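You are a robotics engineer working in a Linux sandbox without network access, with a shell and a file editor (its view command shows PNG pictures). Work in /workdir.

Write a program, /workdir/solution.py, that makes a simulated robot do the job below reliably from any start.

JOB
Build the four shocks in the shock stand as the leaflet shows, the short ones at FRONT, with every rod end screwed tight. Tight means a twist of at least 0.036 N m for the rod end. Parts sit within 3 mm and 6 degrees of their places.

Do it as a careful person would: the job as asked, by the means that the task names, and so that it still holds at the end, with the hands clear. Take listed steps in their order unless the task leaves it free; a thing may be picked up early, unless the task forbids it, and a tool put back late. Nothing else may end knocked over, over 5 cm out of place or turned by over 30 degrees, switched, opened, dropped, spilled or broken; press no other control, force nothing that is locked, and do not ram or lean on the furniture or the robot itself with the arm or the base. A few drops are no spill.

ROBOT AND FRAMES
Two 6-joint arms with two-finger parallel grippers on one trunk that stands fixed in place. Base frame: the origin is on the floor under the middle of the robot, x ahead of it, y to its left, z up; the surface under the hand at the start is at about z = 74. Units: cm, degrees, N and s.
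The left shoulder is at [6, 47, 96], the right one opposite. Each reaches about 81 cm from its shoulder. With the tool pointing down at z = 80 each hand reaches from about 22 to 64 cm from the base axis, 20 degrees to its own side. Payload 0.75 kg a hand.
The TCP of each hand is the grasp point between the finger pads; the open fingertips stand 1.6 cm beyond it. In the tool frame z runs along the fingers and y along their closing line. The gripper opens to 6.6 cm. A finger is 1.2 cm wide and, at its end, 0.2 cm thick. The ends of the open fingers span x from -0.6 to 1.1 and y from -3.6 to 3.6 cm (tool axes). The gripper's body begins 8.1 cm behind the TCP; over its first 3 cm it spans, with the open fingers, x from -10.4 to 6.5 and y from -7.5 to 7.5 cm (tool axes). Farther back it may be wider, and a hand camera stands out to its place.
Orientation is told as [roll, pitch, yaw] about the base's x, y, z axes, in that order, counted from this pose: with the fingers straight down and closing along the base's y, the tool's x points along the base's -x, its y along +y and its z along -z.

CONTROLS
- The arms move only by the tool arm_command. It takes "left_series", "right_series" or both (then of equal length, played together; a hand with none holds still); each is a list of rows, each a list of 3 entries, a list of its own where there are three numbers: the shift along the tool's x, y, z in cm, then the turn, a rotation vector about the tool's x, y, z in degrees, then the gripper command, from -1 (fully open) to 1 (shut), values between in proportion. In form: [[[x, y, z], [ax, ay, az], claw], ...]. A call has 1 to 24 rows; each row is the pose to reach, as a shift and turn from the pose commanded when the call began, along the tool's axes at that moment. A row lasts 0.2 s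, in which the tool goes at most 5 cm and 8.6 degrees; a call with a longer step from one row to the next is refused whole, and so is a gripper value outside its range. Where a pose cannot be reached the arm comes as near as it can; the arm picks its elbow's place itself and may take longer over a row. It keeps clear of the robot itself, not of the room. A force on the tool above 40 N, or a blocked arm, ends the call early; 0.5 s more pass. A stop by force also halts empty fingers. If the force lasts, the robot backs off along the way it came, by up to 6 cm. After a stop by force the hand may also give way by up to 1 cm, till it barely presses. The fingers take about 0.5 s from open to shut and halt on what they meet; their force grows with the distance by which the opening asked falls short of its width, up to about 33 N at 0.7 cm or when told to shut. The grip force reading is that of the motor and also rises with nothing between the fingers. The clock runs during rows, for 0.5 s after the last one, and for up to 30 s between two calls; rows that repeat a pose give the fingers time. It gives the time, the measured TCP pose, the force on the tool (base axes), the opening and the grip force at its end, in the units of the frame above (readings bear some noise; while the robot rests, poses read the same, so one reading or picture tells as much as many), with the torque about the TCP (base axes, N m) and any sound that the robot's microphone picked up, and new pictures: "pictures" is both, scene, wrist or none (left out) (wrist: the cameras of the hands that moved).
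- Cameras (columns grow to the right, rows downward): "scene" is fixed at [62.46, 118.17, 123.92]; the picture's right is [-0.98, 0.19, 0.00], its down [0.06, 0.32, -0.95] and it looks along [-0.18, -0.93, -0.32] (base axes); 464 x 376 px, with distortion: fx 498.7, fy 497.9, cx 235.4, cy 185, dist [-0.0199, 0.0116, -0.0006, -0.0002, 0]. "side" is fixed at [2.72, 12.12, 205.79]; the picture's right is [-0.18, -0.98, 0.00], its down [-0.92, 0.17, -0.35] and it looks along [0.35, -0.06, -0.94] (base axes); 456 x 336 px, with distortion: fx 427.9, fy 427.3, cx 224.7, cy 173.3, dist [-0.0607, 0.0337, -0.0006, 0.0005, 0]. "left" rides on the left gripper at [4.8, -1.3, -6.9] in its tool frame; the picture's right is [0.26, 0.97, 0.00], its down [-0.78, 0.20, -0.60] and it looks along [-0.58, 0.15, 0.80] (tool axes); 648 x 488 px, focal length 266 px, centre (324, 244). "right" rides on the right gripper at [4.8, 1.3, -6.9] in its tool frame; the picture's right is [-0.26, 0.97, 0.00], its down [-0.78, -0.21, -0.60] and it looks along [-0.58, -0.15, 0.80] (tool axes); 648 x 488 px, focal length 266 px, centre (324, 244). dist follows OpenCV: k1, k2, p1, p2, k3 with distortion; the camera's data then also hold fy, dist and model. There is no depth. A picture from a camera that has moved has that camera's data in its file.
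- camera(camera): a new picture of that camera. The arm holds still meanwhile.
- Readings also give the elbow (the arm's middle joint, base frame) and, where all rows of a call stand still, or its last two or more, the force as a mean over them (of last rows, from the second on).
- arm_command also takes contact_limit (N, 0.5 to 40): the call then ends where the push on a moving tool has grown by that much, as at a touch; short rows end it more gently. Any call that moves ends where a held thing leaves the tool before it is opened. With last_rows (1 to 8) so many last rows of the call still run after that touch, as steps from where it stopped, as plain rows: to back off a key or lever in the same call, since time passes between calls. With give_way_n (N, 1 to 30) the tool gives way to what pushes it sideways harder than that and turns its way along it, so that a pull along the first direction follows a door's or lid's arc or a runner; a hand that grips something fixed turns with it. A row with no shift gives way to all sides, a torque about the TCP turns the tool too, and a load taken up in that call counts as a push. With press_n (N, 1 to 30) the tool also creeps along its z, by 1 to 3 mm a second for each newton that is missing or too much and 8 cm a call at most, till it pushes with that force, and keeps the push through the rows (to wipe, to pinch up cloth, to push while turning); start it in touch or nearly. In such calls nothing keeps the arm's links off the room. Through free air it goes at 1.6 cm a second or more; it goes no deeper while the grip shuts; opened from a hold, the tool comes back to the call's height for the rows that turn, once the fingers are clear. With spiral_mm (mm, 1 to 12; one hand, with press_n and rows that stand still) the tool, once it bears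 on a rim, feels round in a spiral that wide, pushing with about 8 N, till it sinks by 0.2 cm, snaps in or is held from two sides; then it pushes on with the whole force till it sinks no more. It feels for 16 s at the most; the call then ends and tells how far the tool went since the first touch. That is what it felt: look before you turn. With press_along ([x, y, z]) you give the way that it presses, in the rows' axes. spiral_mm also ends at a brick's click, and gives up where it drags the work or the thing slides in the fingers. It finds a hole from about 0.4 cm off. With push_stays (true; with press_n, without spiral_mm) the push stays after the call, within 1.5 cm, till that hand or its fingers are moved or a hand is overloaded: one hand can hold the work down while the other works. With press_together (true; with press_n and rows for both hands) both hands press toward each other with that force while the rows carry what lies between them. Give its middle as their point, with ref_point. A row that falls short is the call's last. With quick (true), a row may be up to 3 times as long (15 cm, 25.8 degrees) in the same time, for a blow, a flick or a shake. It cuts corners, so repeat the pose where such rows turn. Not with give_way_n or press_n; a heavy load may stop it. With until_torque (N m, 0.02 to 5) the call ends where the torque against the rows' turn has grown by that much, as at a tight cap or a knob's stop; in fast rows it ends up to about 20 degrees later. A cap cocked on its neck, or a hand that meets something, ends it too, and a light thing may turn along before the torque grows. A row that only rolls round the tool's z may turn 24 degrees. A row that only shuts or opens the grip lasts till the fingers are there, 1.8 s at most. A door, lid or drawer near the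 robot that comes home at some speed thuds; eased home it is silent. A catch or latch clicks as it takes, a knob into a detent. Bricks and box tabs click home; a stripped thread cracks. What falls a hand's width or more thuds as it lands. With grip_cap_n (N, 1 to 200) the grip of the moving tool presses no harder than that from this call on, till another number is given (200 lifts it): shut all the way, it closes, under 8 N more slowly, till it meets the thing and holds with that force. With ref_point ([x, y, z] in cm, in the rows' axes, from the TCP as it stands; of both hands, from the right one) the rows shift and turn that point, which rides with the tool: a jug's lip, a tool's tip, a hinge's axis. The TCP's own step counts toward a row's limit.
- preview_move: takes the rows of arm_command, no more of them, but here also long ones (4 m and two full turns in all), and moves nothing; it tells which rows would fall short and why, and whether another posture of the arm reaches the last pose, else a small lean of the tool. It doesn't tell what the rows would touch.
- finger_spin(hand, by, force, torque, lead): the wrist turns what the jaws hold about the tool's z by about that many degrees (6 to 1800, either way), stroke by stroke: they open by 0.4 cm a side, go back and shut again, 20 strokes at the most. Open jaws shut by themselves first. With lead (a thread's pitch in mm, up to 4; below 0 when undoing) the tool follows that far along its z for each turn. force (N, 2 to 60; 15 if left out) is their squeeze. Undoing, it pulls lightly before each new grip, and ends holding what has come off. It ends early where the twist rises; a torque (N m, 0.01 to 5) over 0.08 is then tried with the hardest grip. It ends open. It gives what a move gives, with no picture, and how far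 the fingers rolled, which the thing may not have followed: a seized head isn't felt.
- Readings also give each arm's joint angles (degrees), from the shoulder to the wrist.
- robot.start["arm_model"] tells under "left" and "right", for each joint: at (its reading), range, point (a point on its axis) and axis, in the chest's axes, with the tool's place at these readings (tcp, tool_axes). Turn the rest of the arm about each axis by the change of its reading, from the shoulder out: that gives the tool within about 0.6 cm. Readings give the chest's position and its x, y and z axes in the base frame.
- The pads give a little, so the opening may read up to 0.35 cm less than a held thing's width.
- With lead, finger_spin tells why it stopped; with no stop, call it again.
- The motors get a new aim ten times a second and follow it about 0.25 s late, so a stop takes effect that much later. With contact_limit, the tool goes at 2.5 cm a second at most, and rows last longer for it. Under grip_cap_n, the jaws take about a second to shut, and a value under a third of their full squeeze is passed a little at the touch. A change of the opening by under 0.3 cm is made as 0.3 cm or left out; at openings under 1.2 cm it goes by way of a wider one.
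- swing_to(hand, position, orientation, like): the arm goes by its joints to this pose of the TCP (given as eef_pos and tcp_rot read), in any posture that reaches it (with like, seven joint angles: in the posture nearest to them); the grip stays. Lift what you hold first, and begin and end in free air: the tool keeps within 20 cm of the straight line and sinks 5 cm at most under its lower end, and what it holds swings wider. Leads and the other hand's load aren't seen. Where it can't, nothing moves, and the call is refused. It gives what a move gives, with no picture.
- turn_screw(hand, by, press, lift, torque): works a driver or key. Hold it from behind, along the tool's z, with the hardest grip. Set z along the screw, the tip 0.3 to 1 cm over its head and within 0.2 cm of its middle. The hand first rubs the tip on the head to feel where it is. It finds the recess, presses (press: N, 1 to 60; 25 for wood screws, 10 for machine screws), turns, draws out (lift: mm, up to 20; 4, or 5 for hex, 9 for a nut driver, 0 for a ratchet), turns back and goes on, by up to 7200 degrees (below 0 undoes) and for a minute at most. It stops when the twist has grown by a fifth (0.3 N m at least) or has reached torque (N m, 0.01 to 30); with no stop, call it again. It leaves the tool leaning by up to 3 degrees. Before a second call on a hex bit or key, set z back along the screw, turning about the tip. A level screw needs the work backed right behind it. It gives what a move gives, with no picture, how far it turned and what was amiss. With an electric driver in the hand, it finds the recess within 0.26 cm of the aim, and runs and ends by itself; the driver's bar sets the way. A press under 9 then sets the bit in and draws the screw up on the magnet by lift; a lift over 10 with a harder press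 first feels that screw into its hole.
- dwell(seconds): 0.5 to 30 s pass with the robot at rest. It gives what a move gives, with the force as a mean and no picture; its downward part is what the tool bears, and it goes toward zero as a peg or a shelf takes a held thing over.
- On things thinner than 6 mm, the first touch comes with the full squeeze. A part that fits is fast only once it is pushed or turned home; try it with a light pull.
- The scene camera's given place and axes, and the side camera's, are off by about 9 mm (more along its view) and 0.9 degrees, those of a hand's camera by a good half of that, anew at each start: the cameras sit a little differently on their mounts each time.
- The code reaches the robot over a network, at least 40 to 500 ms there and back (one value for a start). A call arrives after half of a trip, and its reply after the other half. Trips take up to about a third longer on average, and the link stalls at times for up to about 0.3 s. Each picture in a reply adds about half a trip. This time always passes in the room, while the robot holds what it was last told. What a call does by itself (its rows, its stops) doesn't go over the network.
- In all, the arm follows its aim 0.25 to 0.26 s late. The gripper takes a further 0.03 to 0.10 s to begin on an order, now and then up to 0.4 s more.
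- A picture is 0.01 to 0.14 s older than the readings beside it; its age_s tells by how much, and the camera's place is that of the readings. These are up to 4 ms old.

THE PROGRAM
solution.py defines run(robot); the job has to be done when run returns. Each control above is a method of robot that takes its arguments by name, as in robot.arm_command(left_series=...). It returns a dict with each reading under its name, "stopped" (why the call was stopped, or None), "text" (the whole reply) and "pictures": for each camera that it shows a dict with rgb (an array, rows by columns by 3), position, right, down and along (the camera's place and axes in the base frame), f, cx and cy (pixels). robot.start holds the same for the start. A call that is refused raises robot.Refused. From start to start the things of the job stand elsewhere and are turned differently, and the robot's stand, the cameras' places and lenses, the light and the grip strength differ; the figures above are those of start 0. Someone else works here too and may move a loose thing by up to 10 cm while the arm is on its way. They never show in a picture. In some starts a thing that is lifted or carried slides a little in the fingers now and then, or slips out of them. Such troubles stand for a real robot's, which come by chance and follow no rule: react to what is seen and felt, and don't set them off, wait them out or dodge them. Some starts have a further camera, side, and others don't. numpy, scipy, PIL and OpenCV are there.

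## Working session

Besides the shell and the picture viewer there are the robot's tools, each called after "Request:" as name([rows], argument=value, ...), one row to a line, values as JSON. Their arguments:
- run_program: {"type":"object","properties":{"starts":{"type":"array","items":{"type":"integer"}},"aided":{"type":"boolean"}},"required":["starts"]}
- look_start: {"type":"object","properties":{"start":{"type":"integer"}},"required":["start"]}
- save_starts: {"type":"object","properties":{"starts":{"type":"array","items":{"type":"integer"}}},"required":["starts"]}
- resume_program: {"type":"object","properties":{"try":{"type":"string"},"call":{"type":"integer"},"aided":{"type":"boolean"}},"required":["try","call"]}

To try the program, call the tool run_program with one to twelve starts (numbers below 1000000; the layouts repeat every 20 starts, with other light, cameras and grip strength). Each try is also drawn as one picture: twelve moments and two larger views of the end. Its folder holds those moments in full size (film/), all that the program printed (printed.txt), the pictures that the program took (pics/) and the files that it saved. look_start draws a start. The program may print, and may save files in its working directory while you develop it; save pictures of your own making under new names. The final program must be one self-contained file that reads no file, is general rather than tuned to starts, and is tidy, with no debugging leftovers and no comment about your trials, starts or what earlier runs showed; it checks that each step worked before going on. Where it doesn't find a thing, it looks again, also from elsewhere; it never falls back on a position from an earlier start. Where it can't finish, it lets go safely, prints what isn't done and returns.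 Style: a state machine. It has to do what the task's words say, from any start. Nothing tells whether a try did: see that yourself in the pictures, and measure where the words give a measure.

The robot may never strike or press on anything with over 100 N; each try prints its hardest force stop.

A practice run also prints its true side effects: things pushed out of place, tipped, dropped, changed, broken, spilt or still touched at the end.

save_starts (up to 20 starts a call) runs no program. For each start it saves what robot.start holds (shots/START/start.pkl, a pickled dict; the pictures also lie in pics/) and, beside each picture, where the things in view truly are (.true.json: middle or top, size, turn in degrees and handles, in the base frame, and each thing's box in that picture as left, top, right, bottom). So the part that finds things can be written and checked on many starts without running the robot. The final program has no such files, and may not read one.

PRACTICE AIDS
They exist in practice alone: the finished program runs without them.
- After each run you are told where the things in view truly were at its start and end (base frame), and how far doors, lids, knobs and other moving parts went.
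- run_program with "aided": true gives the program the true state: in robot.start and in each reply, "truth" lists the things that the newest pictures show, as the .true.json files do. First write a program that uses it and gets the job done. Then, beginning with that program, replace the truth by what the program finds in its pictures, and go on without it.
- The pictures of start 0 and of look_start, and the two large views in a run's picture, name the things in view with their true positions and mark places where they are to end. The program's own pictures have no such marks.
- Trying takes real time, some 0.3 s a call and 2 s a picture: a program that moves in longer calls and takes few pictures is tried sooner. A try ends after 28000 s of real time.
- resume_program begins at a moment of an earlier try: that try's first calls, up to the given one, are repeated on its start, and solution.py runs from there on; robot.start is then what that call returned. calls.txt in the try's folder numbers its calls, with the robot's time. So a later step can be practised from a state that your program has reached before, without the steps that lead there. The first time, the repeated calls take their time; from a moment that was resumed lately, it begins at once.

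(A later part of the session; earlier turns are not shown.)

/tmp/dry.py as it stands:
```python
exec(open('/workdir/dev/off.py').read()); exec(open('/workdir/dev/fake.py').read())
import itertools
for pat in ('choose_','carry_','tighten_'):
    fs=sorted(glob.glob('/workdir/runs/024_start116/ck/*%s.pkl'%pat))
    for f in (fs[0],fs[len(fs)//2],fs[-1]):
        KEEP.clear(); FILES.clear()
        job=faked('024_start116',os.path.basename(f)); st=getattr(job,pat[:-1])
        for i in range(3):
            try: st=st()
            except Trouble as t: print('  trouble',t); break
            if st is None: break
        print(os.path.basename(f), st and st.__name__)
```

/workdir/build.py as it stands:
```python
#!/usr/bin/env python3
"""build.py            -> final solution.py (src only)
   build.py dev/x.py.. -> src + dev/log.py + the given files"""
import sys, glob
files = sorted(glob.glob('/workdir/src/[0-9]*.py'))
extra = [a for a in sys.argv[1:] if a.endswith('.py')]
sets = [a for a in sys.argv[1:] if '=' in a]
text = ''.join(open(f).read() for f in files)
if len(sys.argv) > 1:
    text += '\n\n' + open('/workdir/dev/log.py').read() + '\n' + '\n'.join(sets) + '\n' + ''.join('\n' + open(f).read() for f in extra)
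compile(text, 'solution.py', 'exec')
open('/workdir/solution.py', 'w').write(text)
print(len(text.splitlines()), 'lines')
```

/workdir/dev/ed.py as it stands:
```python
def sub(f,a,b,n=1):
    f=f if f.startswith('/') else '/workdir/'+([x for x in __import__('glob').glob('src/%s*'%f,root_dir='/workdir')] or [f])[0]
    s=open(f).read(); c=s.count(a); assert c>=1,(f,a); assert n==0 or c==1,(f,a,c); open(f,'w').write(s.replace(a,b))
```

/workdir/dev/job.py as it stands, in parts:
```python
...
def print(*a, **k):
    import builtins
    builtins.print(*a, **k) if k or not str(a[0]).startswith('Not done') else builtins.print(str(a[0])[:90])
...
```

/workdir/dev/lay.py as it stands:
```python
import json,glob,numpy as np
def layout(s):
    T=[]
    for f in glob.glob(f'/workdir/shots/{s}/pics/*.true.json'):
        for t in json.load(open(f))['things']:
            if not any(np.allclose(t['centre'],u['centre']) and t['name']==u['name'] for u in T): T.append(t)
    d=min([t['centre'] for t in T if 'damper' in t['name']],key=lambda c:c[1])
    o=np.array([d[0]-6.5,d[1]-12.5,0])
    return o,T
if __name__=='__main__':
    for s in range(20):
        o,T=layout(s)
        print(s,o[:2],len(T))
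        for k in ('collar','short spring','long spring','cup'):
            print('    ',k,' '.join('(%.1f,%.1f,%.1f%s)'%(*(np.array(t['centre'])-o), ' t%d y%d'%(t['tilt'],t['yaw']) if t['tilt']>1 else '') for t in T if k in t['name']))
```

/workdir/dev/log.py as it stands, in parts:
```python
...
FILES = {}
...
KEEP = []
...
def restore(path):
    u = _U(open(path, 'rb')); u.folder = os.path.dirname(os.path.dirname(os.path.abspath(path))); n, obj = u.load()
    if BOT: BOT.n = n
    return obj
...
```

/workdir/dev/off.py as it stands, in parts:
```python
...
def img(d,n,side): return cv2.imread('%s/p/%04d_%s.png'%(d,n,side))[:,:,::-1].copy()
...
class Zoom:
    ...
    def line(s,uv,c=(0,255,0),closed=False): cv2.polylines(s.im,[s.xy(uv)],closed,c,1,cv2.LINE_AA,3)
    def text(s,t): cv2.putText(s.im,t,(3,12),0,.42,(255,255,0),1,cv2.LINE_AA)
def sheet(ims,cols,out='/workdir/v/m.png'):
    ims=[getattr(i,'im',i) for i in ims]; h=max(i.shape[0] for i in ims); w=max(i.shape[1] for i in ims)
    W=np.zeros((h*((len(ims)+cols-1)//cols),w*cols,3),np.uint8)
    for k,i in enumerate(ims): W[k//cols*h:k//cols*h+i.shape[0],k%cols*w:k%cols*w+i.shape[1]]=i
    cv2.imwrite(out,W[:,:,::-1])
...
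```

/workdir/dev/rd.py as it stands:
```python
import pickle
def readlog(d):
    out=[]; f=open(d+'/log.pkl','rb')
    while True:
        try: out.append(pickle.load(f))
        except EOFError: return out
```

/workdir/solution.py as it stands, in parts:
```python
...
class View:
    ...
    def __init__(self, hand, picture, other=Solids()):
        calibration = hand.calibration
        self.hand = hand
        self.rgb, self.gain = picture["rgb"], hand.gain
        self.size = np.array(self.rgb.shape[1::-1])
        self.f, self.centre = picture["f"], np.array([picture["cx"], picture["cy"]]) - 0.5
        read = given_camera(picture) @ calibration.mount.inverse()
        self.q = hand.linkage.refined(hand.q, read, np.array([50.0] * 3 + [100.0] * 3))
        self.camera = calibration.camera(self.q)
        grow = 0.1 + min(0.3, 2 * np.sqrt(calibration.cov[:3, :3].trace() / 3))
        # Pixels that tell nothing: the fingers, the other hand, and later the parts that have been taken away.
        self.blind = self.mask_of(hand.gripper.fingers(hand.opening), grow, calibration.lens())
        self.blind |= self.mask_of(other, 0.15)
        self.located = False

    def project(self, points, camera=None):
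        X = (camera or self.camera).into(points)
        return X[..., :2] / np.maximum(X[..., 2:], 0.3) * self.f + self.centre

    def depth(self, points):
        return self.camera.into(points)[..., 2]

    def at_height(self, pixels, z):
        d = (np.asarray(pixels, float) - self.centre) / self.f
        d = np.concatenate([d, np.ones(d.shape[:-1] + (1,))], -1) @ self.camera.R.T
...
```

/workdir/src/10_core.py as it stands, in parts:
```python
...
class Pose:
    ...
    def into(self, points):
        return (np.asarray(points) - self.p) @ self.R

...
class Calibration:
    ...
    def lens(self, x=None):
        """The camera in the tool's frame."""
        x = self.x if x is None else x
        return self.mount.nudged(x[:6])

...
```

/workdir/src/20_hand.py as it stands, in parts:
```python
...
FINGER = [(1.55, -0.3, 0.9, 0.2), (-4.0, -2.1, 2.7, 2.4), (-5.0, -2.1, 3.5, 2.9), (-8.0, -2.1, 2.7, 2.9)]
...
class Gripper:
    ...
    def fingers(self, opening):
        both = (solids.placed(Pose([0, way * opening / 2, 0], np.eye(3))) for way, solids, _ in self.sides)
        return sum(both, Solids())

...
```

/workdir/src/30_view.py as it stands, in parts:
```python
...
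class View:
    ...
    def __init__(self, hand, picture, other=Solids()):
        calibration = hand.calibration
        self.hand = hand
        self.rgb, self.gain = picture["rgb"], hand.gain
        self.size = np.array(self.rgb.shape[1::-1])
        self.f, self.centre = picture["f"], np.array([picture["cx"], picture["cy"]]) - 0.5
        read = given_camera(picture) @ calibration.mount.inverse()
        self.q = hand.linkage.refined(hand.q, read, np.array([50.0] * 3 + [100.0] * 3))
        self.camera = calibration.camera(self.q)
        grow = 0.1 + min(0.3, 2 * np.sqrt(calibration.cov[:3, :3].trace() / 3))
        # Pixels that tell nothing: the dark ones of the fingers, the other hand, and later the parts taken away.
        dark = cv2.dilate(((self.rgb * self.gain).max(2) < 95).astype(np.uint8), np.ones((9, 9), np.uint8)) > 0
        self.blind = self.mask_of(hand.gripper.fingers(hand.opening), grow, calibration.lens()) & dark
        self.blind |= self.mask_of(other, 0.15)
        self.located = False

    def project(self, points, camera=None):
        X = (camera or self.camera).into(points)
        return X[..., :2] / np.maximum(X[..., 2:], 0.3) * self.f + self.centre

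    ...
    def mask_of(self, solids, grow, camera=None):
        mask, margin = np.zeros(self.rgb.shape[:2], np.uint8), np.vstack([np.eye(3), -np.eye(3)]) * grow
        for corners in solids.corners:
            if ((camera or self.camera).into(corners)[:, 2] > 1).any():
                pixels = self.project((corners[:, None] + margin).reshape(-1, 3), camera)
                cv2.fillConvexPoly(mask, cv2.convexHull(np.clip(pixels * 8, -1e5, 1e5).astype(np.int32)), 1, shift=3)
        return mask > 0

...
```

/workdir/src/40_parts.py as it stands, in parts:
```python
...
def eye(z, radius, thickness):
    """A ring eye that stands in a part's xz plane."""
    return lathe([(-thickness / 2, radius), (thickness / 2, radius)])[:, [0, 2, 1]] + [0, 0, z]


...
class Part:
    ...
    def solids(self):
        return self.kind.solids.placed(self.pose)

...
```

```bash
cd /workdir && for r in 130 120; do echo "-- $r"; awk '/ROUTE.*rod end/{f=1} f' runs/025_start$r/log.txt | grep -E "ROUTE|load|CAUGHT|rise|CHECK|settled|move . 4 to" | grep -v "^.*settled.*XX" | awk '/ROUTE/{print; s=1; next} /load/{s=2} s==2{print} /CHECK/{s=0}' | sed -E 's/ dq \[[^]]*\]//; s/ T \[.*//; s/agree.*//' | cut -c1-130 > /tmp/r$r.txt; wc -l /tmp/r$r.txt; done; sed -n 1,200p /tmp/r130.txt | grep -v "rise" | head -100
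```

```text
-- 130
88 /tmp/r130.txt
-- 120
58 /tmp/r120.txt
[445 839] ROUTE right rod end [-11.55 -27.57  76.2 ] -> [ 0.  -7.2] the rod end of shock 4 cost 0.3 lean 10 cpu 0.5
[460 870]    load True mid [ 0.1  -7.14 90.61] yaw 41 tilt 0.1 slid [ 0.05  0.05 -0.13] 
[465 876]    settled r [-0.01 -0.01  0.07] [-0.87  1.05  0.01]
[466 878]    move r 4 to [ 0.23 -7.07 90.11] miss [0.18 0.12 0.72] F [-1.9, -2.9, 3.1]
[470 882]    CAUGHT False 0.21 
[474 885]    load True mid [ 0.21 -7.11 90.37] yaw 41 tilt 0.1 slid [ 0.05  0.06 -0.13] 
[475 887]    settled r [ 0.01 -0.01  0.17] [-0.67  0.85  0.  ]
[476 889]    move r 4 to [ 0.22 -7.09 90.12] miss [0.27 0.18 0.74] F [-0.5, -1.1, 4.0]
[480 892]    CAUGHT False 0.23 
[484 895]    load True mid [ 0.17 -7.09 90.39] yaw 41 tilt 0.1 slid [ 0.05  0.04 -0.13] 
[489 902]    settled r [ 0.12  0.03 -0.09] [-0.09 -0.01 -0.03]
[490 904]    move r 4 to [ 0.3  -7.06 90.11] miss [0.17 0.11 0.72] F [-5.8, -4.9, 2.3]
[493 905]    CAUGHT False 0.22 
[497 908]    load True mid [ 0.22 -7.21 90.37] yaw 41 tilt 0.1 slid [ 0.07  0.02 -0.12] 
[498 910]    settled r [-0.01 -0.01 -0.15] [-0.5   1.12  0.16]
[499 912]    move r 4 to [ 0.11 -7.06 90.13] miss [0.41 0.12 0.74] F [5.7, 3.4, 4.5]
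[502 914]    CAUGHT False 0.24 
[506 917]    load True mid [ 0.1  -7.22 90.35] yaw 41 tilt 0.4 slid [ 0.04  0.03 -0.12] 
[507 919]    settled r [0.01 0.05 0.19] [-0.14  0.84  0.03]
[508 921]    move r 4 to [ 0.16 -7.02 90.12] miss [0.38 0.11 0.72] F [6.9, 5.7, 4.0]
[512 924]    CAUGHT False 0.21 
[516 927]    load True mid [ 0.1  -7.22 90.48] yaw 41 tilt 0.1 slid [ 0.05  0.03 -0.13] 
[517 929]    settled r [-0.01 -0.   -0.11] [-0.71  0.8   0.13]
[518 931]    move r 4 to [ 0.16 -7.17 90.12] miss [0.12 0.09 0.44] F [5.1, 5.4, 3.0]
[523 936]    CAUGHT True -0.06 
[527 939] CHECK rod end [0.06 0.05 0.33] tilt 0.2 sup 0.92 tries 5 
[565 1051] ROUTE right rod end [-11.53 -23.03  76.2 ] -> [ 0.  -2.4] the rod end of shock 3 cost 1.2 lean 20 cpu 0.2
[579 1078]    load True mid [-0.05 -2.57 90.47] yaw 45 tilt 0.5 slid [ 0.07  0.05 -0.11] 
[581 1081]    settled r [ 0.04 -0.03 -0.03] [-0.54  0.51 -0.14]
[582 1083]    move r 4 to [ 0.19 -2.3  90.23] miss [0.09 0.11 0.47] F [1.7, 1.6, 0.4]
[588 1090]    CAUGHT True -0.03 
[592 1092] CHECK rod end [0.04 0.05 0.32] tilt 0.1 sup 0.92 tries 0 
[647 1257] ROUTE right rod end [-12.13 -14.83  76.2 ] -> [0.  2.4] the rod end of shock 2 cost 1.8 lean 30 cpu 0.1
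[662 1289]    load True mid [ 0.06  2.27 89.01] yaw -147 tilt 0.2 slid [-0.01  0.03 -0.16] 
[663 1291]    settled r [-0.01 -0.02 -0.01] [-0.26  0.66  0.24]
[664 1293]    move r 4 to [ 0.02  2.39 88.65] miss [0.09 0.   0.68] F [-8.6, -9.8, 0.2]
[667 1295]    CAUGHT False 0.18 
[671 1298]    load True mid [-0.02  2.25 88.82] yaw -148 tilt 0.5 slid [ 0.03  0.04 -0.19] 
[675 1303]    settled r [-0.04 -0.02  0.06] [-0.15  0.4   0.11]
[676 1305]    move r 4 to [ 0.04  2.39 88.64] miss [0.03 0.01 0.7 ] F [-6.8, -8.5, 1.0]
[679 1307]    CAUGHT False 0.20 
[683 1310]    load True mid [ 0.11  2.33 88.8 ] yaw -148 tilt 0.2 slid [ 0.03  0.04 -0.19] 
[688 1317]    settled r [-0.06 -0.1   0.02] [-0.41  0.41  0.01]
[689 1319]    move r 4 to [ 0.11  2.39 88.64] miss [0.11 0.11 0.69] F [-3.3, -4.0, 1.7]
[692 1321]    CAUGHT False 0.19 
[696 1324]    load True mid [ 0.02  2.31 88.78] yaw -147 tilt 0.2 slid [ 0.04  0.02 -0.21] 
[699 1328]    settled r [ 0.02 -0.03  0.04] [-0.25  0.53  0.12]
[700 1330]    move r 4 to [-0.03  2.42 88.63] miss [0.09 0.05 0.7 ] F [-0.3, 0.2, 0.5]
[703 1332]    CAUGHT False 0.19 
[707 1335]    load True mid [ 0.02  2.43 88.8 ] yaw -147 tilt 0.2 slid [-0.07  0.05 -0.18] 
[710 1340]    settled r [-0.04 -0.   -0.03] [-0.03  0.48  0.1 ]
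[711 1341]    move r 4 to [-0.04  2.41 88.61] miss [0.1  0.08 0.71] F [-6.4, -6.3, 1.7]
[714 1343]    CAUGHT False 0.21 
[718 1346]    load True mid [-0.16  2.27 88.83] yaw -147 tilt 0.3 slid [ 0.06  0.03 -0.19] 
[722 1352]    settled r [-0.02  0.02 -0.06] [ 0.06 -0.26  0.26]
[723 1354]    move r 4 to [ 0.02  2.33 88.65] miss [0.08 0.11 0.71] F [0.9, 1.9, 1.3]
[726 1356]    CAUGHT False 0.21 
[730 1359]    load True mid [ 0.    2.32 88.78] yaw -148 tilt 0.5 slid [-0.08  0.03 -0.17] 
[731 1360]    settled r [-0.02 -0.05  0.16] [-0.15  0.22 -0.05]
[732 1362]    move r 4 to [ 0.04  2.43 88.61] miss [0.09 0.13 0.72] F [-6.4, -6.8, 1.4]
[735 1364]    CAUGHT False 0.22 
[739 1367]    load True mid [-0.1   2.34 88.63] yaw -148 tilt 0.3 slid [ 0.05  0.04 -0.19] 
[743 1373]    settled r [-0.01  0.05  0.01] [-0.28  0.32  0.11]
[744 1375]    move r 4 to [-0.05  2.34 88.65] miss [0.07 0.12 0.33] F [3.2, 4.5, 1.1]
[748 1378]    CAUGHT True -0.17 
[752 1381] CHECK rod end [0.06 0.06 0.2 ] tilt 0.3 sup 0.91 tries 7 
[799 1541] ROUTE right rod end [-11.53 -18.54  76.2 ] -> [0.  7.2] the rod end of shock 1 cost 2.1 lean 40 cpu 0.1
[811 1573]    load True mid [-0.01  7.03 89.16] yaw 35 tilt 0.2 slid [-0.17  0.08 -0.2 ] 
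[812 1575]    settled r [0.02 0.01 0.1 ] [ 0.08 -0.1   0.1 ]
[813 1577]    move r 4 to [-0.07  7.04 88.51] miss [-0.    0.07  0.42] F [0.6, 0.2, 1.1]
[818 1582]    CAUGHT True -0.08 
[822 1585] CHECK rod end [0.08 0.06 0.19] tilt 0.7 sup 0.80 tries 0 
```

```bash
cd /workdir && cat > /tmp/d.py <<'E'
exec(open('/workdir/dev/off.py').read())
def dark(v,t=95,k=9): return cv2.dilate(((v.rgb*v.gain).max(2)<t).astype(np.uint8),np.ones((k,k),np.uint8))>0
def mask2(v,solids,grow,cam,near):
    mask, margin = np.zeros(v.rgb.shape[:2], np.uint8), np.vstack([np.eye(3), -np.eye(3)]) * grow
    for corners in solids.corners:
        P=(corners[:, None] + margin).reshape(-1, 3); d=cam.into(P)[:,2]-near
        a,b=P[d>0][:,None],P[d<=0]; t=(d[d>0][:,None]/(d[d>0][:,None]-d[d<=0]))[...,None]
        P=np.vstack([P[d>0],(a+(b-a)*t).reshape(-1,3)])
        if len(P): cv2.fillConvexPoly(mask, cv2.convexHull(np.clip(v.project(P,cam) * 8, -1e5, 1e5).astype(np.int32)), 1, shift=3)
    return mask>0
ims=[]
L=[]
for d in ('025_start125','025_start129','024_start111','024_start108'):
    seen=set()
    for f in sorted(glob.glob('/workdir/runs/'+d+'/ck/*_load*')+glob.glob('/workdir/runs/'+d+'/ck/*_exam*')):
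        KEEP.clear(); FILES.clear()
        p,views,c=restore(f); v=views[0]; h=v.hand; x=h.calibration.x
        if (x[:3]@[-.58,0,.8])<.9: continue
        key=(h.side,round(h.opening*1.2))
        if key in seen: continue
        seen.add(key)
        im=np.clip(v.rgb*v.gain,0,255); z=Zoom(im,(0,0,648,488),.54,.6); z.text('%s %s %.1f %s'%(d[-3:],h.side,h.opening,x[:3]))
        F=h.gripper.fingers(h.opening); cam=h.calibration.lens()
        for m,col in ((v.mask_of(F,.16,cam),(255,0,0)),(mask2(v,F,.16,cam,1.0),(0,255,0)),(mask2(v,F,.05,cam,1.5),(0,200,255))):
            for cn in cv2.findContours(m.astype(np.uint8),cv2.RETR_LIST,cv2.CHAIN_APPROX_SIMPLE)[0]: z.line(cn[:,0],col,True)
        ims.append(z)
print(len(ims)); sheet(ims[:16],4)
E
python3 /tmp/d.py
```

```text
13
```

View /workdir/v/m.png

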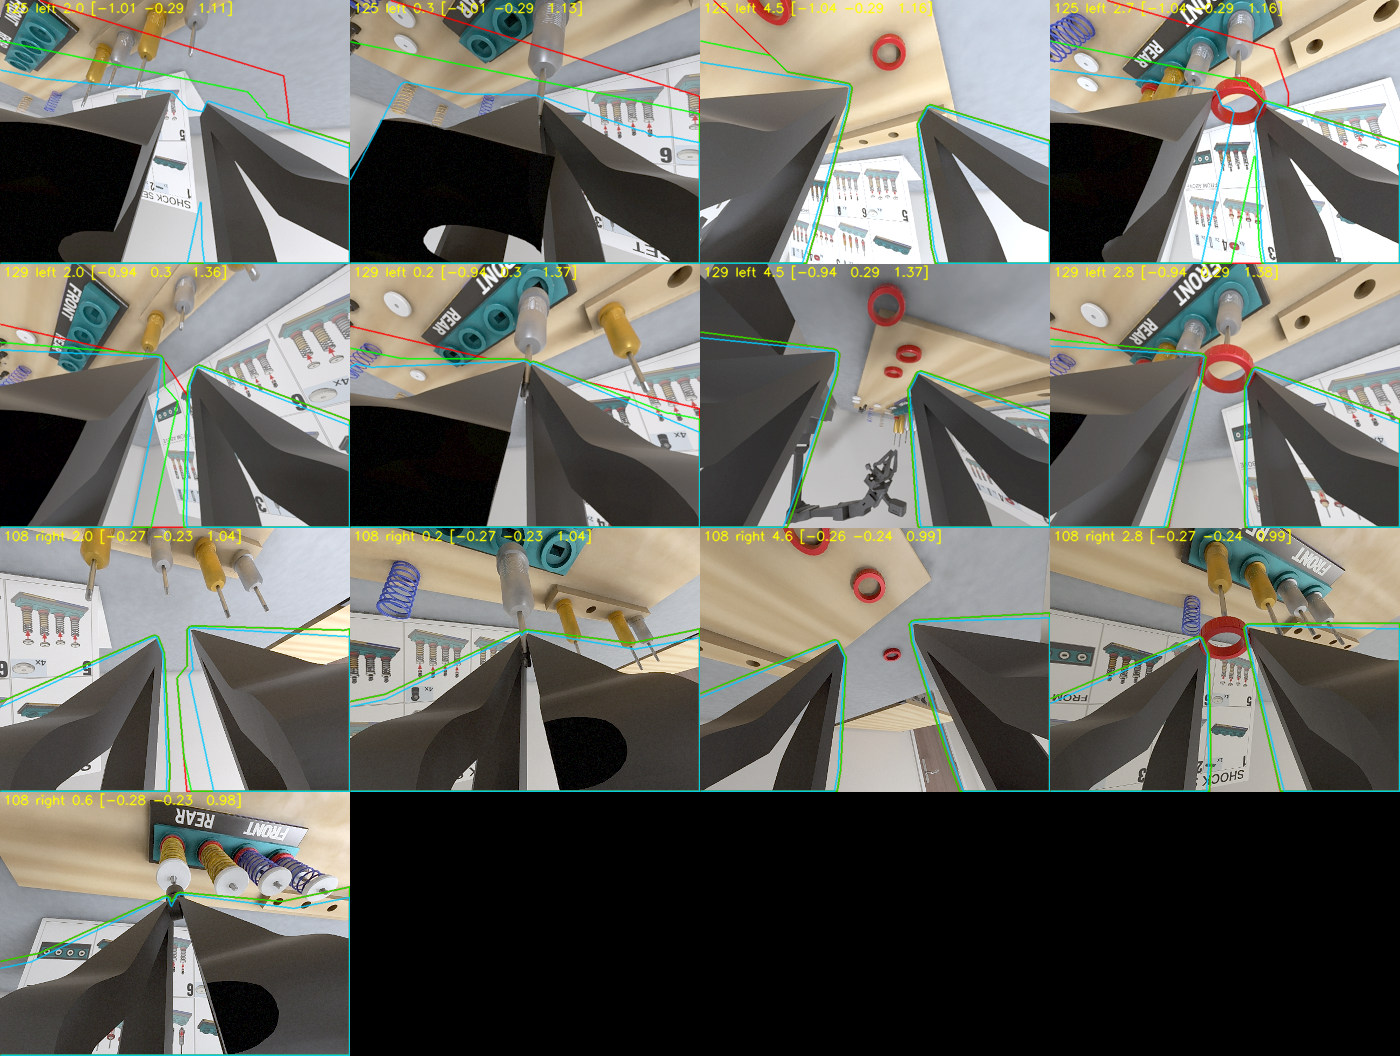

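```bash
cd /workdir && python3 - <<'E'
exec(open('dev/ed.py').read())
sub('30','''        grow = 0.1 + min(0.3, 2 * np.sqrt(calibration.cov[:3, :3].trace() / 3))
        # Pixels that tell nothing: the dark ones of the fingers, the other hand, and later the parts taken away.
        dark = cv2.dilate(((self.rgb * self.gain).max(2) < 95).astype(np.uint8), np.ones((9, 9), np.uint8)) > 0
        self.blind = self.mask_of(hand.gripper.fingers(hand.opening), grow, calibration.lens()) & dark
        self.blind |= self.mask_of(other, 0.15)
        self.located = False
''','''        # Pixels that tell nothing: the fingers, the other hand, and later the parts that have been taken away.
        self.blind = self._finger_mask() | self.mask_of(other, 0.15)
        self.located = False

    def _finger_mask(self):
        """The dark pixels where the fingers may be. They do not reach above the line through their tips."""
        hand, lens = self.hand, self.hand.calibration.lens()
        grow = 0.1 + min(0.3, 2 * np.sqrt(hand.calibration.cov[:3, :3].trace() / 3))
        (u0, v0), (u1, v1) = self.project([[FINGER[0][2] + grow, y, FINGER[0][0] + grow] for y in (-1, 1)], lens)
        rows, columns = np.indices(self.rgb.shape[:2])
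        dark = cv2.dilate(((self.rgb * self.gain).max(2) < 95).astype(np.uint8), np.ones((9, 9), np.uint8)) > 0
        below = rows > v0 + (columns - u0) * (v1 - v0) / (u1 - u0)
        return self.mask_of(hand.gripper.fingers(hand.opening), grow, lens) & dark & below
''')
E
cat > /tmp/b.py <<'E'
exec(open('/workdir/dev/off.py').read())
ims=[]
import random; random.seed(2)
for d in sorted(glob.glob('/workdir/runs/02[45]_*')):
    fs=sorted(glob.glob(d+'/ck/*_load*')); es=sorted(glob.glob(d+'/ck/*_exam*'))
    for f,k in ((random.choice(fs),-1),(random.choice(es[:5]),0),(random.choice(fs),0)):
        KEEP.clear(); FILES.clear()
        p,views,c=restore(f); v=views[k]; im=np.clip(v.rgb*v.gain,0,255); new=v._finger_mask()
        im[new]+=[60,0,0]
        z=Zoom(np.clip(im,0,255),(0,60,648,400),.4,.7); z.text(d[-3:]+' %.1f'%v.hand.opening); ims.append(z)
sheet(ims,6)
E
python3 /tmp/b.py
```

```text
(no output)
```

View /workdir/v/m.png

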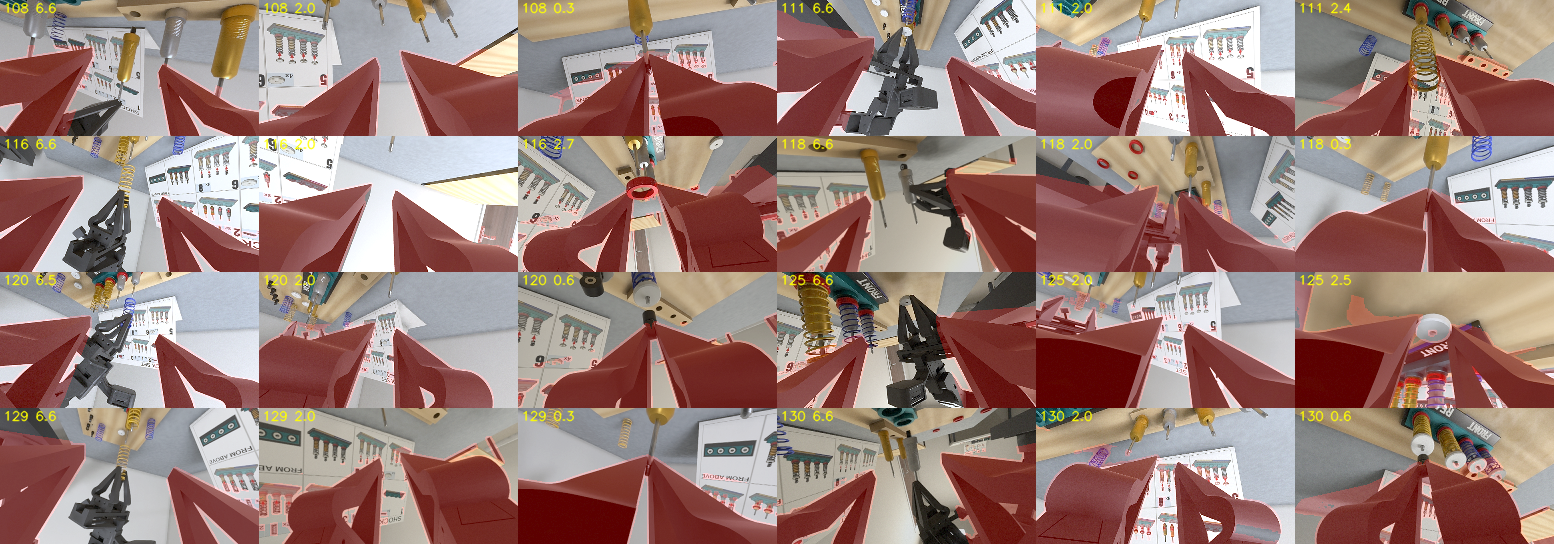

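```bash
cd /workdir && python3 /tmp/dry.py 2>&1 | tail -3; python3 build.py dev/job.py SETBACKS=40
```

```text
0673_tighten_.pkl run_down
Setback: the rod end of shock 1 is stuck too high
0749_tighten_.pkl run_down
2436 lines
```

Request:
run_program(starts=[132,145,121,122])

```text
start 132: the program ran to its end; ended at 1766 s after 825 calls; force stops 0; side effects: none; picture: runs/026_start132/film.png
truly, at the start (base frame, cm): short damper middle [56.5, 6.2, 80.4], turned -90.0 degrees; spring collar middle [47.5, 29.8, 74.4], turned -141.0 degrees; short spring middle [55.4, -30.1, 77.9], turned -44.0 degrees; spring cup middle [38.2, -0.7, 75.3], turned 98.0 degrees; short damper middle [56.5, 17.2, 80.4], turned -65.0 degrees; spring collar middle [38.5, 10.4, 75.3], turned -90.0 degrees; short spring middle [35.1, -28.6, 77.9], turned 16.0 degrees; spring cup middle [34.1, -16.1, 75.3], turned -9.0 degrees; long damper middle [56.5, 0.7, 81.2], turned -110.0 degrees; spring collar middle [38.5, 4.6, 75.3], turned -90.0 degrees; long spring middle [47.6, -53.5, 77.8], turned -15.0 degrees; spring cup middle [46.5, -25.6, 75.3], turned 88.0 degrees; long damper middle [56.5, 11.7, 81.2], turned -80.0 degrees; spring collar middle [39.2, 25.8, 74.4], turned 164.0 degrees; long spring middle [50.1, -39.1, 78.7], turned -23.0 degrees; spring cup middle [49.2, -32.7, 75.3], turned -170.0 degrees
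truly, at the end (base frame, cm): short damper middle [50.1, -4.5, 81.2], turned -91.0 degrees; spring collar middle [49.9, -9.5, 78.7], turned 117.0 degrees; short spring middle [50.2, -4.5, 82.1], turned 10.0 degrees; spring cup middle [50.0, -19.0, 86.7], turned 76.0 degrees; short damper middle [50.0, -9.5, 81.2], turned -90.0 degrees; spring collar middle [50.0, -14.2, 78.7], turned -72.0 degrees; short spring middle [49.9, -9.5, 82.1], turned 69.0 degrees; spring cup middle [49.9, -9.5, 85.1], turned -3.0 degrees; long damper middle [50.0, -19.0, 82.0], turned -89.0 degrees; spring collar middle [50.0, -19.0, 78.7], turned -126.0 degrees; long spring middle [50.0, -14.2, 82.9], turned 47.0 degrees; spring cup middle [50.2, -4.6, 85.1], turned 39.0 degrees; long damper middle [50.0, -14.3, 82.0], turned -89.0 degrees; spring collar middle [50.2, -4.6, 78.7], turned 167.0 degrees; long spring middle [50.0, -19.0, 82.9], turned -1.0 degrees; spring cup middle [50.0, -14.3, 86.7], turned -152.0 degrees
In place: the short damper of shock 1
In place: the long damper of shock 4
In place: the short damper of shock 2
In place: the long damper of shock 3
In place: the collar of shock 4
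Setback: a collar is not where it was
In place: the collar of shock 3
In place: the collar of shock 1
In place: the collar of shock 2
In place: the long spring of shock 4
In place: the long spring of shock 3
In place: the short spring of shock 1
In place: the short spring of shock 2
In place: the cup of shock 4
In place: the cup of shock 3
In place: the cup of shock 2
In place: the cup of shock 1
In place: the rod end of shock 3
Tight: the rod end of shock 3
In place: the rod end of shock 2
Tight: the rod end of shock 2
In place: the rod end of shock 1
Tight: the rod end of shock 1
In place: the rod end of shock 4
Tight: the rod end of shock 4
All four shocks are built and their rod ends are tight.

start 145: the program ran to its end; ended at 1634 s after 712 calls; force stops 0; side effects: none; picture: runs/026_start145/film.png
truly, at the start (base frame, cm): short damper middle [51.5, 11.2, 80.4], turned -90.0 degrees; spring collar middle [33.5, 21.2, 75.3], turned -90.0 degrees; short spring middle [54.7, -26.8, 77.9], turned -89.0 degrees; spring cup middle [30.8, 1.5, 75.3], turned 72.0 degrees; short damper middle [51.5, 22.2, 80.4], turned -65.0 degrees; spring collar middle [33.5, 15.4, 75.3], turned -90.0 degrees; short spring middle [35.5, -15.9, 77.9], turned -46.0 degrees; spring cup middle [29.7, -27.6, 75.3], turned -139.0 degrees; long damper middle [51.5, 5.7, 81.2], turned -110.0 degrees; spring collar middle [33.5, 9.6, 75.3], turned -90.0 degrees; long spring middle [42.5, -41.8, 77.8], turned -27.0 degrees; spring cup middle [37.5, -21.0, 75.3], turned 122.0 degrees; long damper middle [51.5, 16.7, 81.2], turned -80.0 degrees; spring collar middle [41.0, 21.2, 75.3], turned -90.0 degrees; long spring middle [51.5, -45.8, 77.8], turned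 35.0 degrees; spring cup middle [38.9, -25.9, 75.3], turned -54.0 degrees
truly, at the end (base frame, cm): short damper middle [45.1, 0.5, 81.2], turned -90.0 degrees; spring collar middle [45.1, -4.3, 78.7], turned -76.0 degrees; short spring middle [45.1, 0.5, 82.1], turned -66.0 degrees; spring cup middle [45.1, 0.5, 85.1], turned 74.0 degrees; short damper middle [45.1, -4.3, 81.2], turned -90.0 degrees; spring collar middle [45.0, -9.1, 78.7], turned -74.0 degrees; short spring middle [45.1, -4.4, 82.1], turned -17.0 degrees; spring cup middle [45.0, -13.9, 86.7], turned -114.0 degrees; long damper middle [45.0, -13.9, 82.0], turned -90.0 degrees; spring collar middle [45.1, -13.9, 78.7], turned -114.0 degrees; long spring middle [45.1, -13.9, 82.9], turned 3.0 degrees; spring cup middle [45.1, -9.1, 86.7], turned 134.0 degrees; long damper middle [45.0, -9.1, 82.0], turned -91.0 degrees; spring collar middle [45.1, 0.5, 78.7], turned -102.0 degrees; long spring middle [45.1, -9.1, 82.9], turned 63.0 degrees; spring cup middle [45.1, -4.3, 85.1], turned -13.0 degrees
In place: the short damper of shock 2
In place: the short damper of shock 1
In place: the long damper of shock 3
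In place: the long damper of shock 4
In place: the collar of shock 4
In place: the collar of shock 1
In place: the collar of shock 2
In place: the collar of shock 3
In place: the long spring of shock 3
In place: the long spring of shock 4
In place: the short spring of shock 1
In place: the short spring of shock 2
In place: the cup of shock 2
In place: the cup of shock 1
In place: the cup of shock 3
In place: the cup of shock 4
In place: the rod end of shock 4
Tight: the rod end of shock 4
In place: the rod end of shock 3
Tight: the rod end of shock 3
In place: the rod end of shock 2
Tight: the rod end of shock 2
In place: the rod end of shock 1
Tight: the rod end of shock 1
All four shocks are built and their rod ends are tight.

start 121: the program ran to its end; ended at 1574 s after 803 calls; force stops 0; side effects: none; picture: runs/026_start121/film.png
truly, at the start (base frame, cm): short damper middle [51.5, 16.2, 80.4], turned -90.0 degrees; spring collar middle [33.5, 26.2, 75.3], turned -90.0 degrees; short spring middle [54.2, -22.4, 77.9], turned -78.0 degrees; spring cup middle [31.6, -11.9, 75.3], turned 115.0 degrees; short damper middle [51.5, 27.2, 80.4], turned -65.0 degrees; spring collar middle [29.9, 20.4, 75.3], turned 18.0 degrees; short spring middle [29.2, -17.3, 77.9], turned -158.0 degrees; spring cup middle [33.0, -3.5, 75.3], turned 162.0 degrees; long damper middle [51.5, 10.7, 81.2], turned -110.0 degrees; spring collar middle [33.5, 14.6, 75.3], turned -90.0 degrees; long spring middle [27.2, -39.2, 77.8], turned -166.0 degrees; spring cup middle [38.4, -17.9, 75.3], turned 38.0 degrees; long damper middle [51.5, 21.7, 81.2], turned -80.0 degrees; spring collar middle [29.9, 31.2, 74.9], turned 176.0 degrees; long spring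 middle [37.3, -26.9, 78.7], turned -129.0 degrees; spring cup middle [30.1, 2.2, 75.3], turned 43.0 degrees
truly, at the end (base frame, cm): short damper middle [45.0, 5.5, 81.2], turned -90.0 degrees; spring collar middle [45.1, -4.1, 78.7], turned -173.0 degrees; short spring middle [45.1, 0.6, 82.1], turned -30.0 degrees; spring cup middle [45.0, 0.7, 85.1], turned 124.0 degrees; short damper middle [45.0, 0.7, 81.2], turned -89.0 degrees; spring collar middle [45.0, 5.5, 78.7], turned 26.0 degrees; short spring middle [45.0, 5.5, 82.1], turned -137.0 degrees; spring cup middle [45.1, -4.2, 86.7], turned 149.0 degrees; long damper middle [45.1, -4.2, 82.0], turned -91.0 degrees; spring collar middle [45.0, -9.1, 78.7], turned -82.0 degrees; long spring middle [45.0, -9.1, 82.9], turned -142.0 degrees; spring cup middle [45.0, -9.1, 86.7], turned 30.0 degrees; long damper middle [45.0, -9.1, 82.0], turned -90.0 degrees; spring collar middle [45.1, 0.6, 78.7], turned -180.0 degrees; long spring middle [45.1, -4.2, 82.9], turned -112.0 degrees; spring cup middle [45.0, 5.5, 85.1], turned 65.0 degrees
In place: the short damper of shock 1
In place: the short damper of shock 2
In place: the long damper of shock 3
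In place: the long damper of shock 4
In place: the collar of shock 1
In place: the collar of shock 4
In place: the collar of shock 2
In place: the collar of shock 3
In place: the long spring of shock 3
In place: the long spring of shock 4
In place: the short spring of shock 2
In place: the short spring of shock 1
In place: the cup of shock 3
In place: the cup of shock 1
Setback: the fingers missed a cup
In place: the cup of shock 2
In place: the cup of shock 4
In place: the rod end of shock 4
Tight: the rod end of shock 4
In place: the rod end of shock 3
Tight: the rod end of shock 3
In place: the rod end of shock 1
Tight: the rod end of shock 1
In place: the rod end of shock 2
Tight: the rod end of shock 2
All four shocks are built and their rod ends are tight.

start 122: the program ran to its end; ended at 1536 s after 799 calls; force stops 0; side effects: none; picture: runs/026_start122/film.png
truly, at the start (base frame, cm): short damper middle [56.5, -3.8, 80.4], turned -90.0 degrees; spring collar middle [38.5, 6.2, 75.3], turned -90.0 degrees; short spring middle [63.4, -17.9, 77.0], turned 170.0 degrees; spring cup middle [33.3, -23.3, 74.9], turned 78.0 degrees; short damper middle [56.5, 7.2, 80.4], turned -65.0 degrees; spring collar middle [33.7, -0.2, 75.2], turned 180.0 degrees; short spring middle [34.3, -34.1, 77.9], turned -13.0 degrees; spring cup middle [39.8, -28.0, 75.3], turned 66.0 degrees; long damper middle [56.5, -9.3, 81.2], turned -110.0 degrees; spring collar middle [38.5, -5.4, 75.3], turned -90.0 degrees; long spring middle [51.4, -53.2, 78.7], turned 178.0 degrees; spring cup middle [37.8, -11.7, 75.3], turned -128.0 degrees; long damper middle [56.5, 1.7, 81.2], turned -80.0 degrees; spring collar middle [46.0, 6.2, 75.3], turned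 -90.0 degrees; long spring middle [57.8, -53.2, 78.7], turned 88.0 degrees; spring cup middle [43.1, -39.8, 75.3], turned -41.0 degrees
truly, at the end (base frame, cm): short damper middle [50.0, -19.4, 81.2], turned -90.0 degrees; spring collar middle [50.0, -29.0, 78.7], turned -114.0 degrees; short spring middle [50.0, -19.4, 82.1], turned -142.0 degrees; spring cup middle [50.0, -24.2, 86.7], turned 98.0 degrees; short damper middle [50.0, -14.7, 81.2], turned -90.0 degrees; spring collar middle [50.0, -24.2, 78.7], turned -103.0 degrees; short spring middle [50.0, -14.6, 82.1], turned -13.0 degrees; spring cup middle [50.0, -14.6, 85.1], turned 64.0 degrees; long damper middle [49.9, -29.0, 82.0], turned -90.0 degrees; spring collar middle [50.0, -19.4, 78.7], turned -68.0 degrees; long spring middle [50.0, -24.2, 82.9], turned -134.0 degrees; spring cup middle [49.9, -29.0, 86.7], turned -150.0 degrees; long damper middle [50.0, -24.2, 82.0], turned -90.0 degrees; spring collar middle [50.0, -14.6, 78.7], turned 178.0 degrees; long spring middle [50.0, -29.0, 82.9], turned 110.0 degrees; spring cup middle [50.0, -19.4, 85.1], turned -24.0 degrees
In place: the long damper of shock 4
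In place: the short damper of shock 2
In place: the short damper of shock 1
In place: the long damper of shock 3
In place: the collar of shock 4
In place: the collar of shock 2
In place: the collar of shock 1
In place: the collar of shock 3
In place: the long spring of shock 4
In place: the short spring of shock 1
In place: the long spring of shock 3
In place: the short spring of shock 2
In place: the cup of shock 4
In place: the cup of shock 2
In place: the cup of shock 1
In place: the cup of shock 3
In place: the rod end of shock 1
Tight: the rod end of shock 1
In place: the rod end of shock 3
Tight: the rod end of shock 3
In place: the rod end of shock 4
Tight: the rod end of shock 4
In place: the rod end of shock 2
Tight: the rod end of shock 2
All four shocks are built and their rod ends are tight.
```

```bash
cd /workdir; for r in 132 145 121 122; do grep -E "CHECK (cup|rod)" runs/026_start$r/log.txt | sed -E 's/.*tries ([0-9]+).*/\1/' | tr '\n' ' '; grep -E "TIGHT|end;" runs/026_start$r/log.txt | sed -E 's/^\[[0-9 ]+\] //' | tr '\n' ' '; echo; done; ls runs/026_start132 runs/026_start132/film; awk '/ROUTE.*rod end/{f=1} f' runs/026_start132/log.txt | grep -E "eye|== (tighten|centre|run_down)|stopped" | cut -c1-140 | head -40
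```

```text
0 0 0 0 3 1 1 0 TIGHT 1 [-0.08 -0.15  0.05] sup 0.86 TIGHT 2 [-0.08 -0.13 -0.09] sup 0.82 TIGHT 2 [-0.02 -0.04 -0.07] sup 0.75 TIGHT 2 [ 0.05 -0.06 -0.12] sup 0.76 TIGHT 3 [ 0.03 -0.06 -0.06] sup 0.87 TIGHT 4 [-0.05 -0.12 -0.1 ] sup 0.71 end; real 3572 s, cpu 76 s 
0 0 0 0 0 0 0 0 TIGHT 1 [ 0.06 -0.01 -0.08] sup 0.87 TIGHT 2 [ 0.08 -0.   -0.06] sup 0.90 TIGHT 3 [ 0.05 -0.03 -0.07] sup 0.77 TIGHT 4 [ 0.04 -0.03 -0.06] sup 0.87 end; real 3317 s, cpu 60 s 
0 0 0 0 3 0 0 2 TIGHT 1 [ 0.05 -0.14 -0.08] sup 0.83 TIGHT 2 [ 0.07 -0.05 -0.02] sup 0.74 TIGHT 2 [-0.04  0.06 -0.23] sup 0.77 TIGHT 2 [ 0.05  0.05 -0.13] sup 0.80 TIGHT 3 [-0.06  0.11 -0.18] sup 0.73 TIGHT 4 [-0.05  0.1  -0.16] sup 0.83 end; real 3306 s, cpu 65 s 
0 0 0 0 3 4 1 0 TIGHT 1 [-0.1  -0.18 -0.03] sup 0.86 TIGHT 2 [-0.01  0.03 -0.15] sup 0.81 TIGHT 3 [-0.07 -0.04 -0.22] sup 0.89 TIGHT 4 [-0.05 -0.09 -0.2 ] sup 0.92 end; real 3227 s, cpu 77 s 
runs/026_start132:
calls.txt
ck
film
film.png
log.pkl
log.txt
moves.pkl
p
pics
printed.txt
solution.py

runs/026_start132/film:
00_0s.png
01_54s.png
02_94s.png
03_179s.png
04_285s.png
05_398s.png
06_615s.png
07_803s.png
08_994s.png
09_1230s.png
10_1446s.png
11_1766s.png
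[531 1058] == run_down
[548 1141] == tighten
[550 1142]    eye 92 sup 0.88 [ 0.09 -0.01 -0.02] hd -203.1 []
[551 1149] stopped: stopped in row 16 (right hand): the torque grew by the amount asked; the commanded pose is now the measured one
[553 1152]    eye 85 sup 0.81 [ 0.08 -0.   -0.04] hd -203.1 []
[553 1152] == centre
[558 1159]    eye 85 sup 0.84 [-0.05 -0.09  0.08] hd 82.0 []
[561 1163]    eye 92 sup 0.82 [-0.09 -0.18  0.1 ] hd 88.9 []
[603 1225] == run_down
[620 1313] == tighten
[621 1313]    eye 79 sup 0.83 [-0.02 -0.11 -0.05] hd -264.3 []
[622 1315] stopped: stopped in row 4 (right hand): the torque grew by the amount asked; the commanded pose is now the measured one
[625 1318]    eye 80 sup 0.82 [-0.   -0.08 -0.01] hd -264.2 []
[626 1321] stopped: stopped in row 4 (right hand): the torque grew by the amount asked; the commanded pose is now the measured one
[629 1324]    eye 80 sup 0.87 [-0.01 -0.09 -0.04] hd -264.3 []
[630 1327] stopped: stopped in row 4 (right hand): the torque grew by the amount asked; the commanded pose is now the measured one
[632 1329]    eye 80 sup 0.83 [-0.01 -0.07 -0.06] hd -264.3 []
[633 1333] stopped: stopped in row 10 (right hand): the torque grew by the amount asked; the commanded pose is now the measured one
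[637 1338]    eye 75 sup 0.83 [-0.02 -0.11  0.04] hd -264.3 []
[637 1338] == centre
[642 1345]    eye 70 sup 0.85 [-0.04 -0.04 -0.08] hd 71.5 []
[646 1350]    eye 78 sup 0.84 [-0.06 -0.07 -0.2 ] hd 77.8 []
[690 1416] == run_down
[712 1536] == tighten
[713 1536]    eye 88 sup 0.86 [ 0.04 -0.1  -0.13] hd 89.0 []
[714 1540] stopped: stopped in row 7 (right hand): the torque grew by the amount asked; the commanded pose is now the measured one
[716 1542]    eye 81 sup 0.89 [-0.   -0.05 -0.11] hd 88.9 []
[716 1542] == centre
[723 1551]    eye 78 sup 0.86 [-0.   -0.04 -0.14] hd 74.3 []
[728 1558]    eye 92 sup 0.75 [-0.02 -0.04 -0.07] hd 81.3 []
[729 1560] == tighten
[732 1563]    eye 86 sup 0.87 [ 0.01 -0.02 -0.12] hd 89.1 []
[733 1567] stopped: stopped in row 7 (right hand): the torque grew by the amount asked; the commanded pose is now the measured one
[735 1569]    eye 81 sup 0.87 [ 0.02 -0.05 -0.13] hd 88.9 []
[735 1569] == centre
[739 1574]    eye 78 sup 0.87 [-0.01 -0.04 -0.14] hd 74.0 []
[742 1578]    eye 91 sup 0.76 [ 0.05 -0.06 -0.12] hd 80.9 []
[743 1580] == tighten
[745 1582]    eye 85 sup 0.88 [ 0.05 -0.06 -0.1 ] hd 89.0 []
[746 1586] stopped: stopped in row 7 (right hand): the torque grew by the amount asked; the commanded pose is now the measured one
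```

```bash
cd /workdir && cat > /tmp/e.py <<'E'
exec(open('/workdir/dev/off.py').read())
ims=[]
for d in sorted(glob.glob('/workdir/runs/02[56]_*')):
    if d.endswith('125'): continue
    KEEP.clear(); FILES.clear()
    job,_=restore(sorted(glob.glob(d+'/ck/*choose_*'))[-1])
    L=readlog(d); cams=[(n,kw['camera']) for n,name,kw,r in L if name=='camera']
    for n,s in cams[-2:]:
        z=Zoom(img(d,n,s),(124,0,524,260),.95,.7); z.text(d[-3:]+s); ims.append(z)
sheet(ims,4)
E
python3 /tmp/e.py
```

```text
(no output)
```

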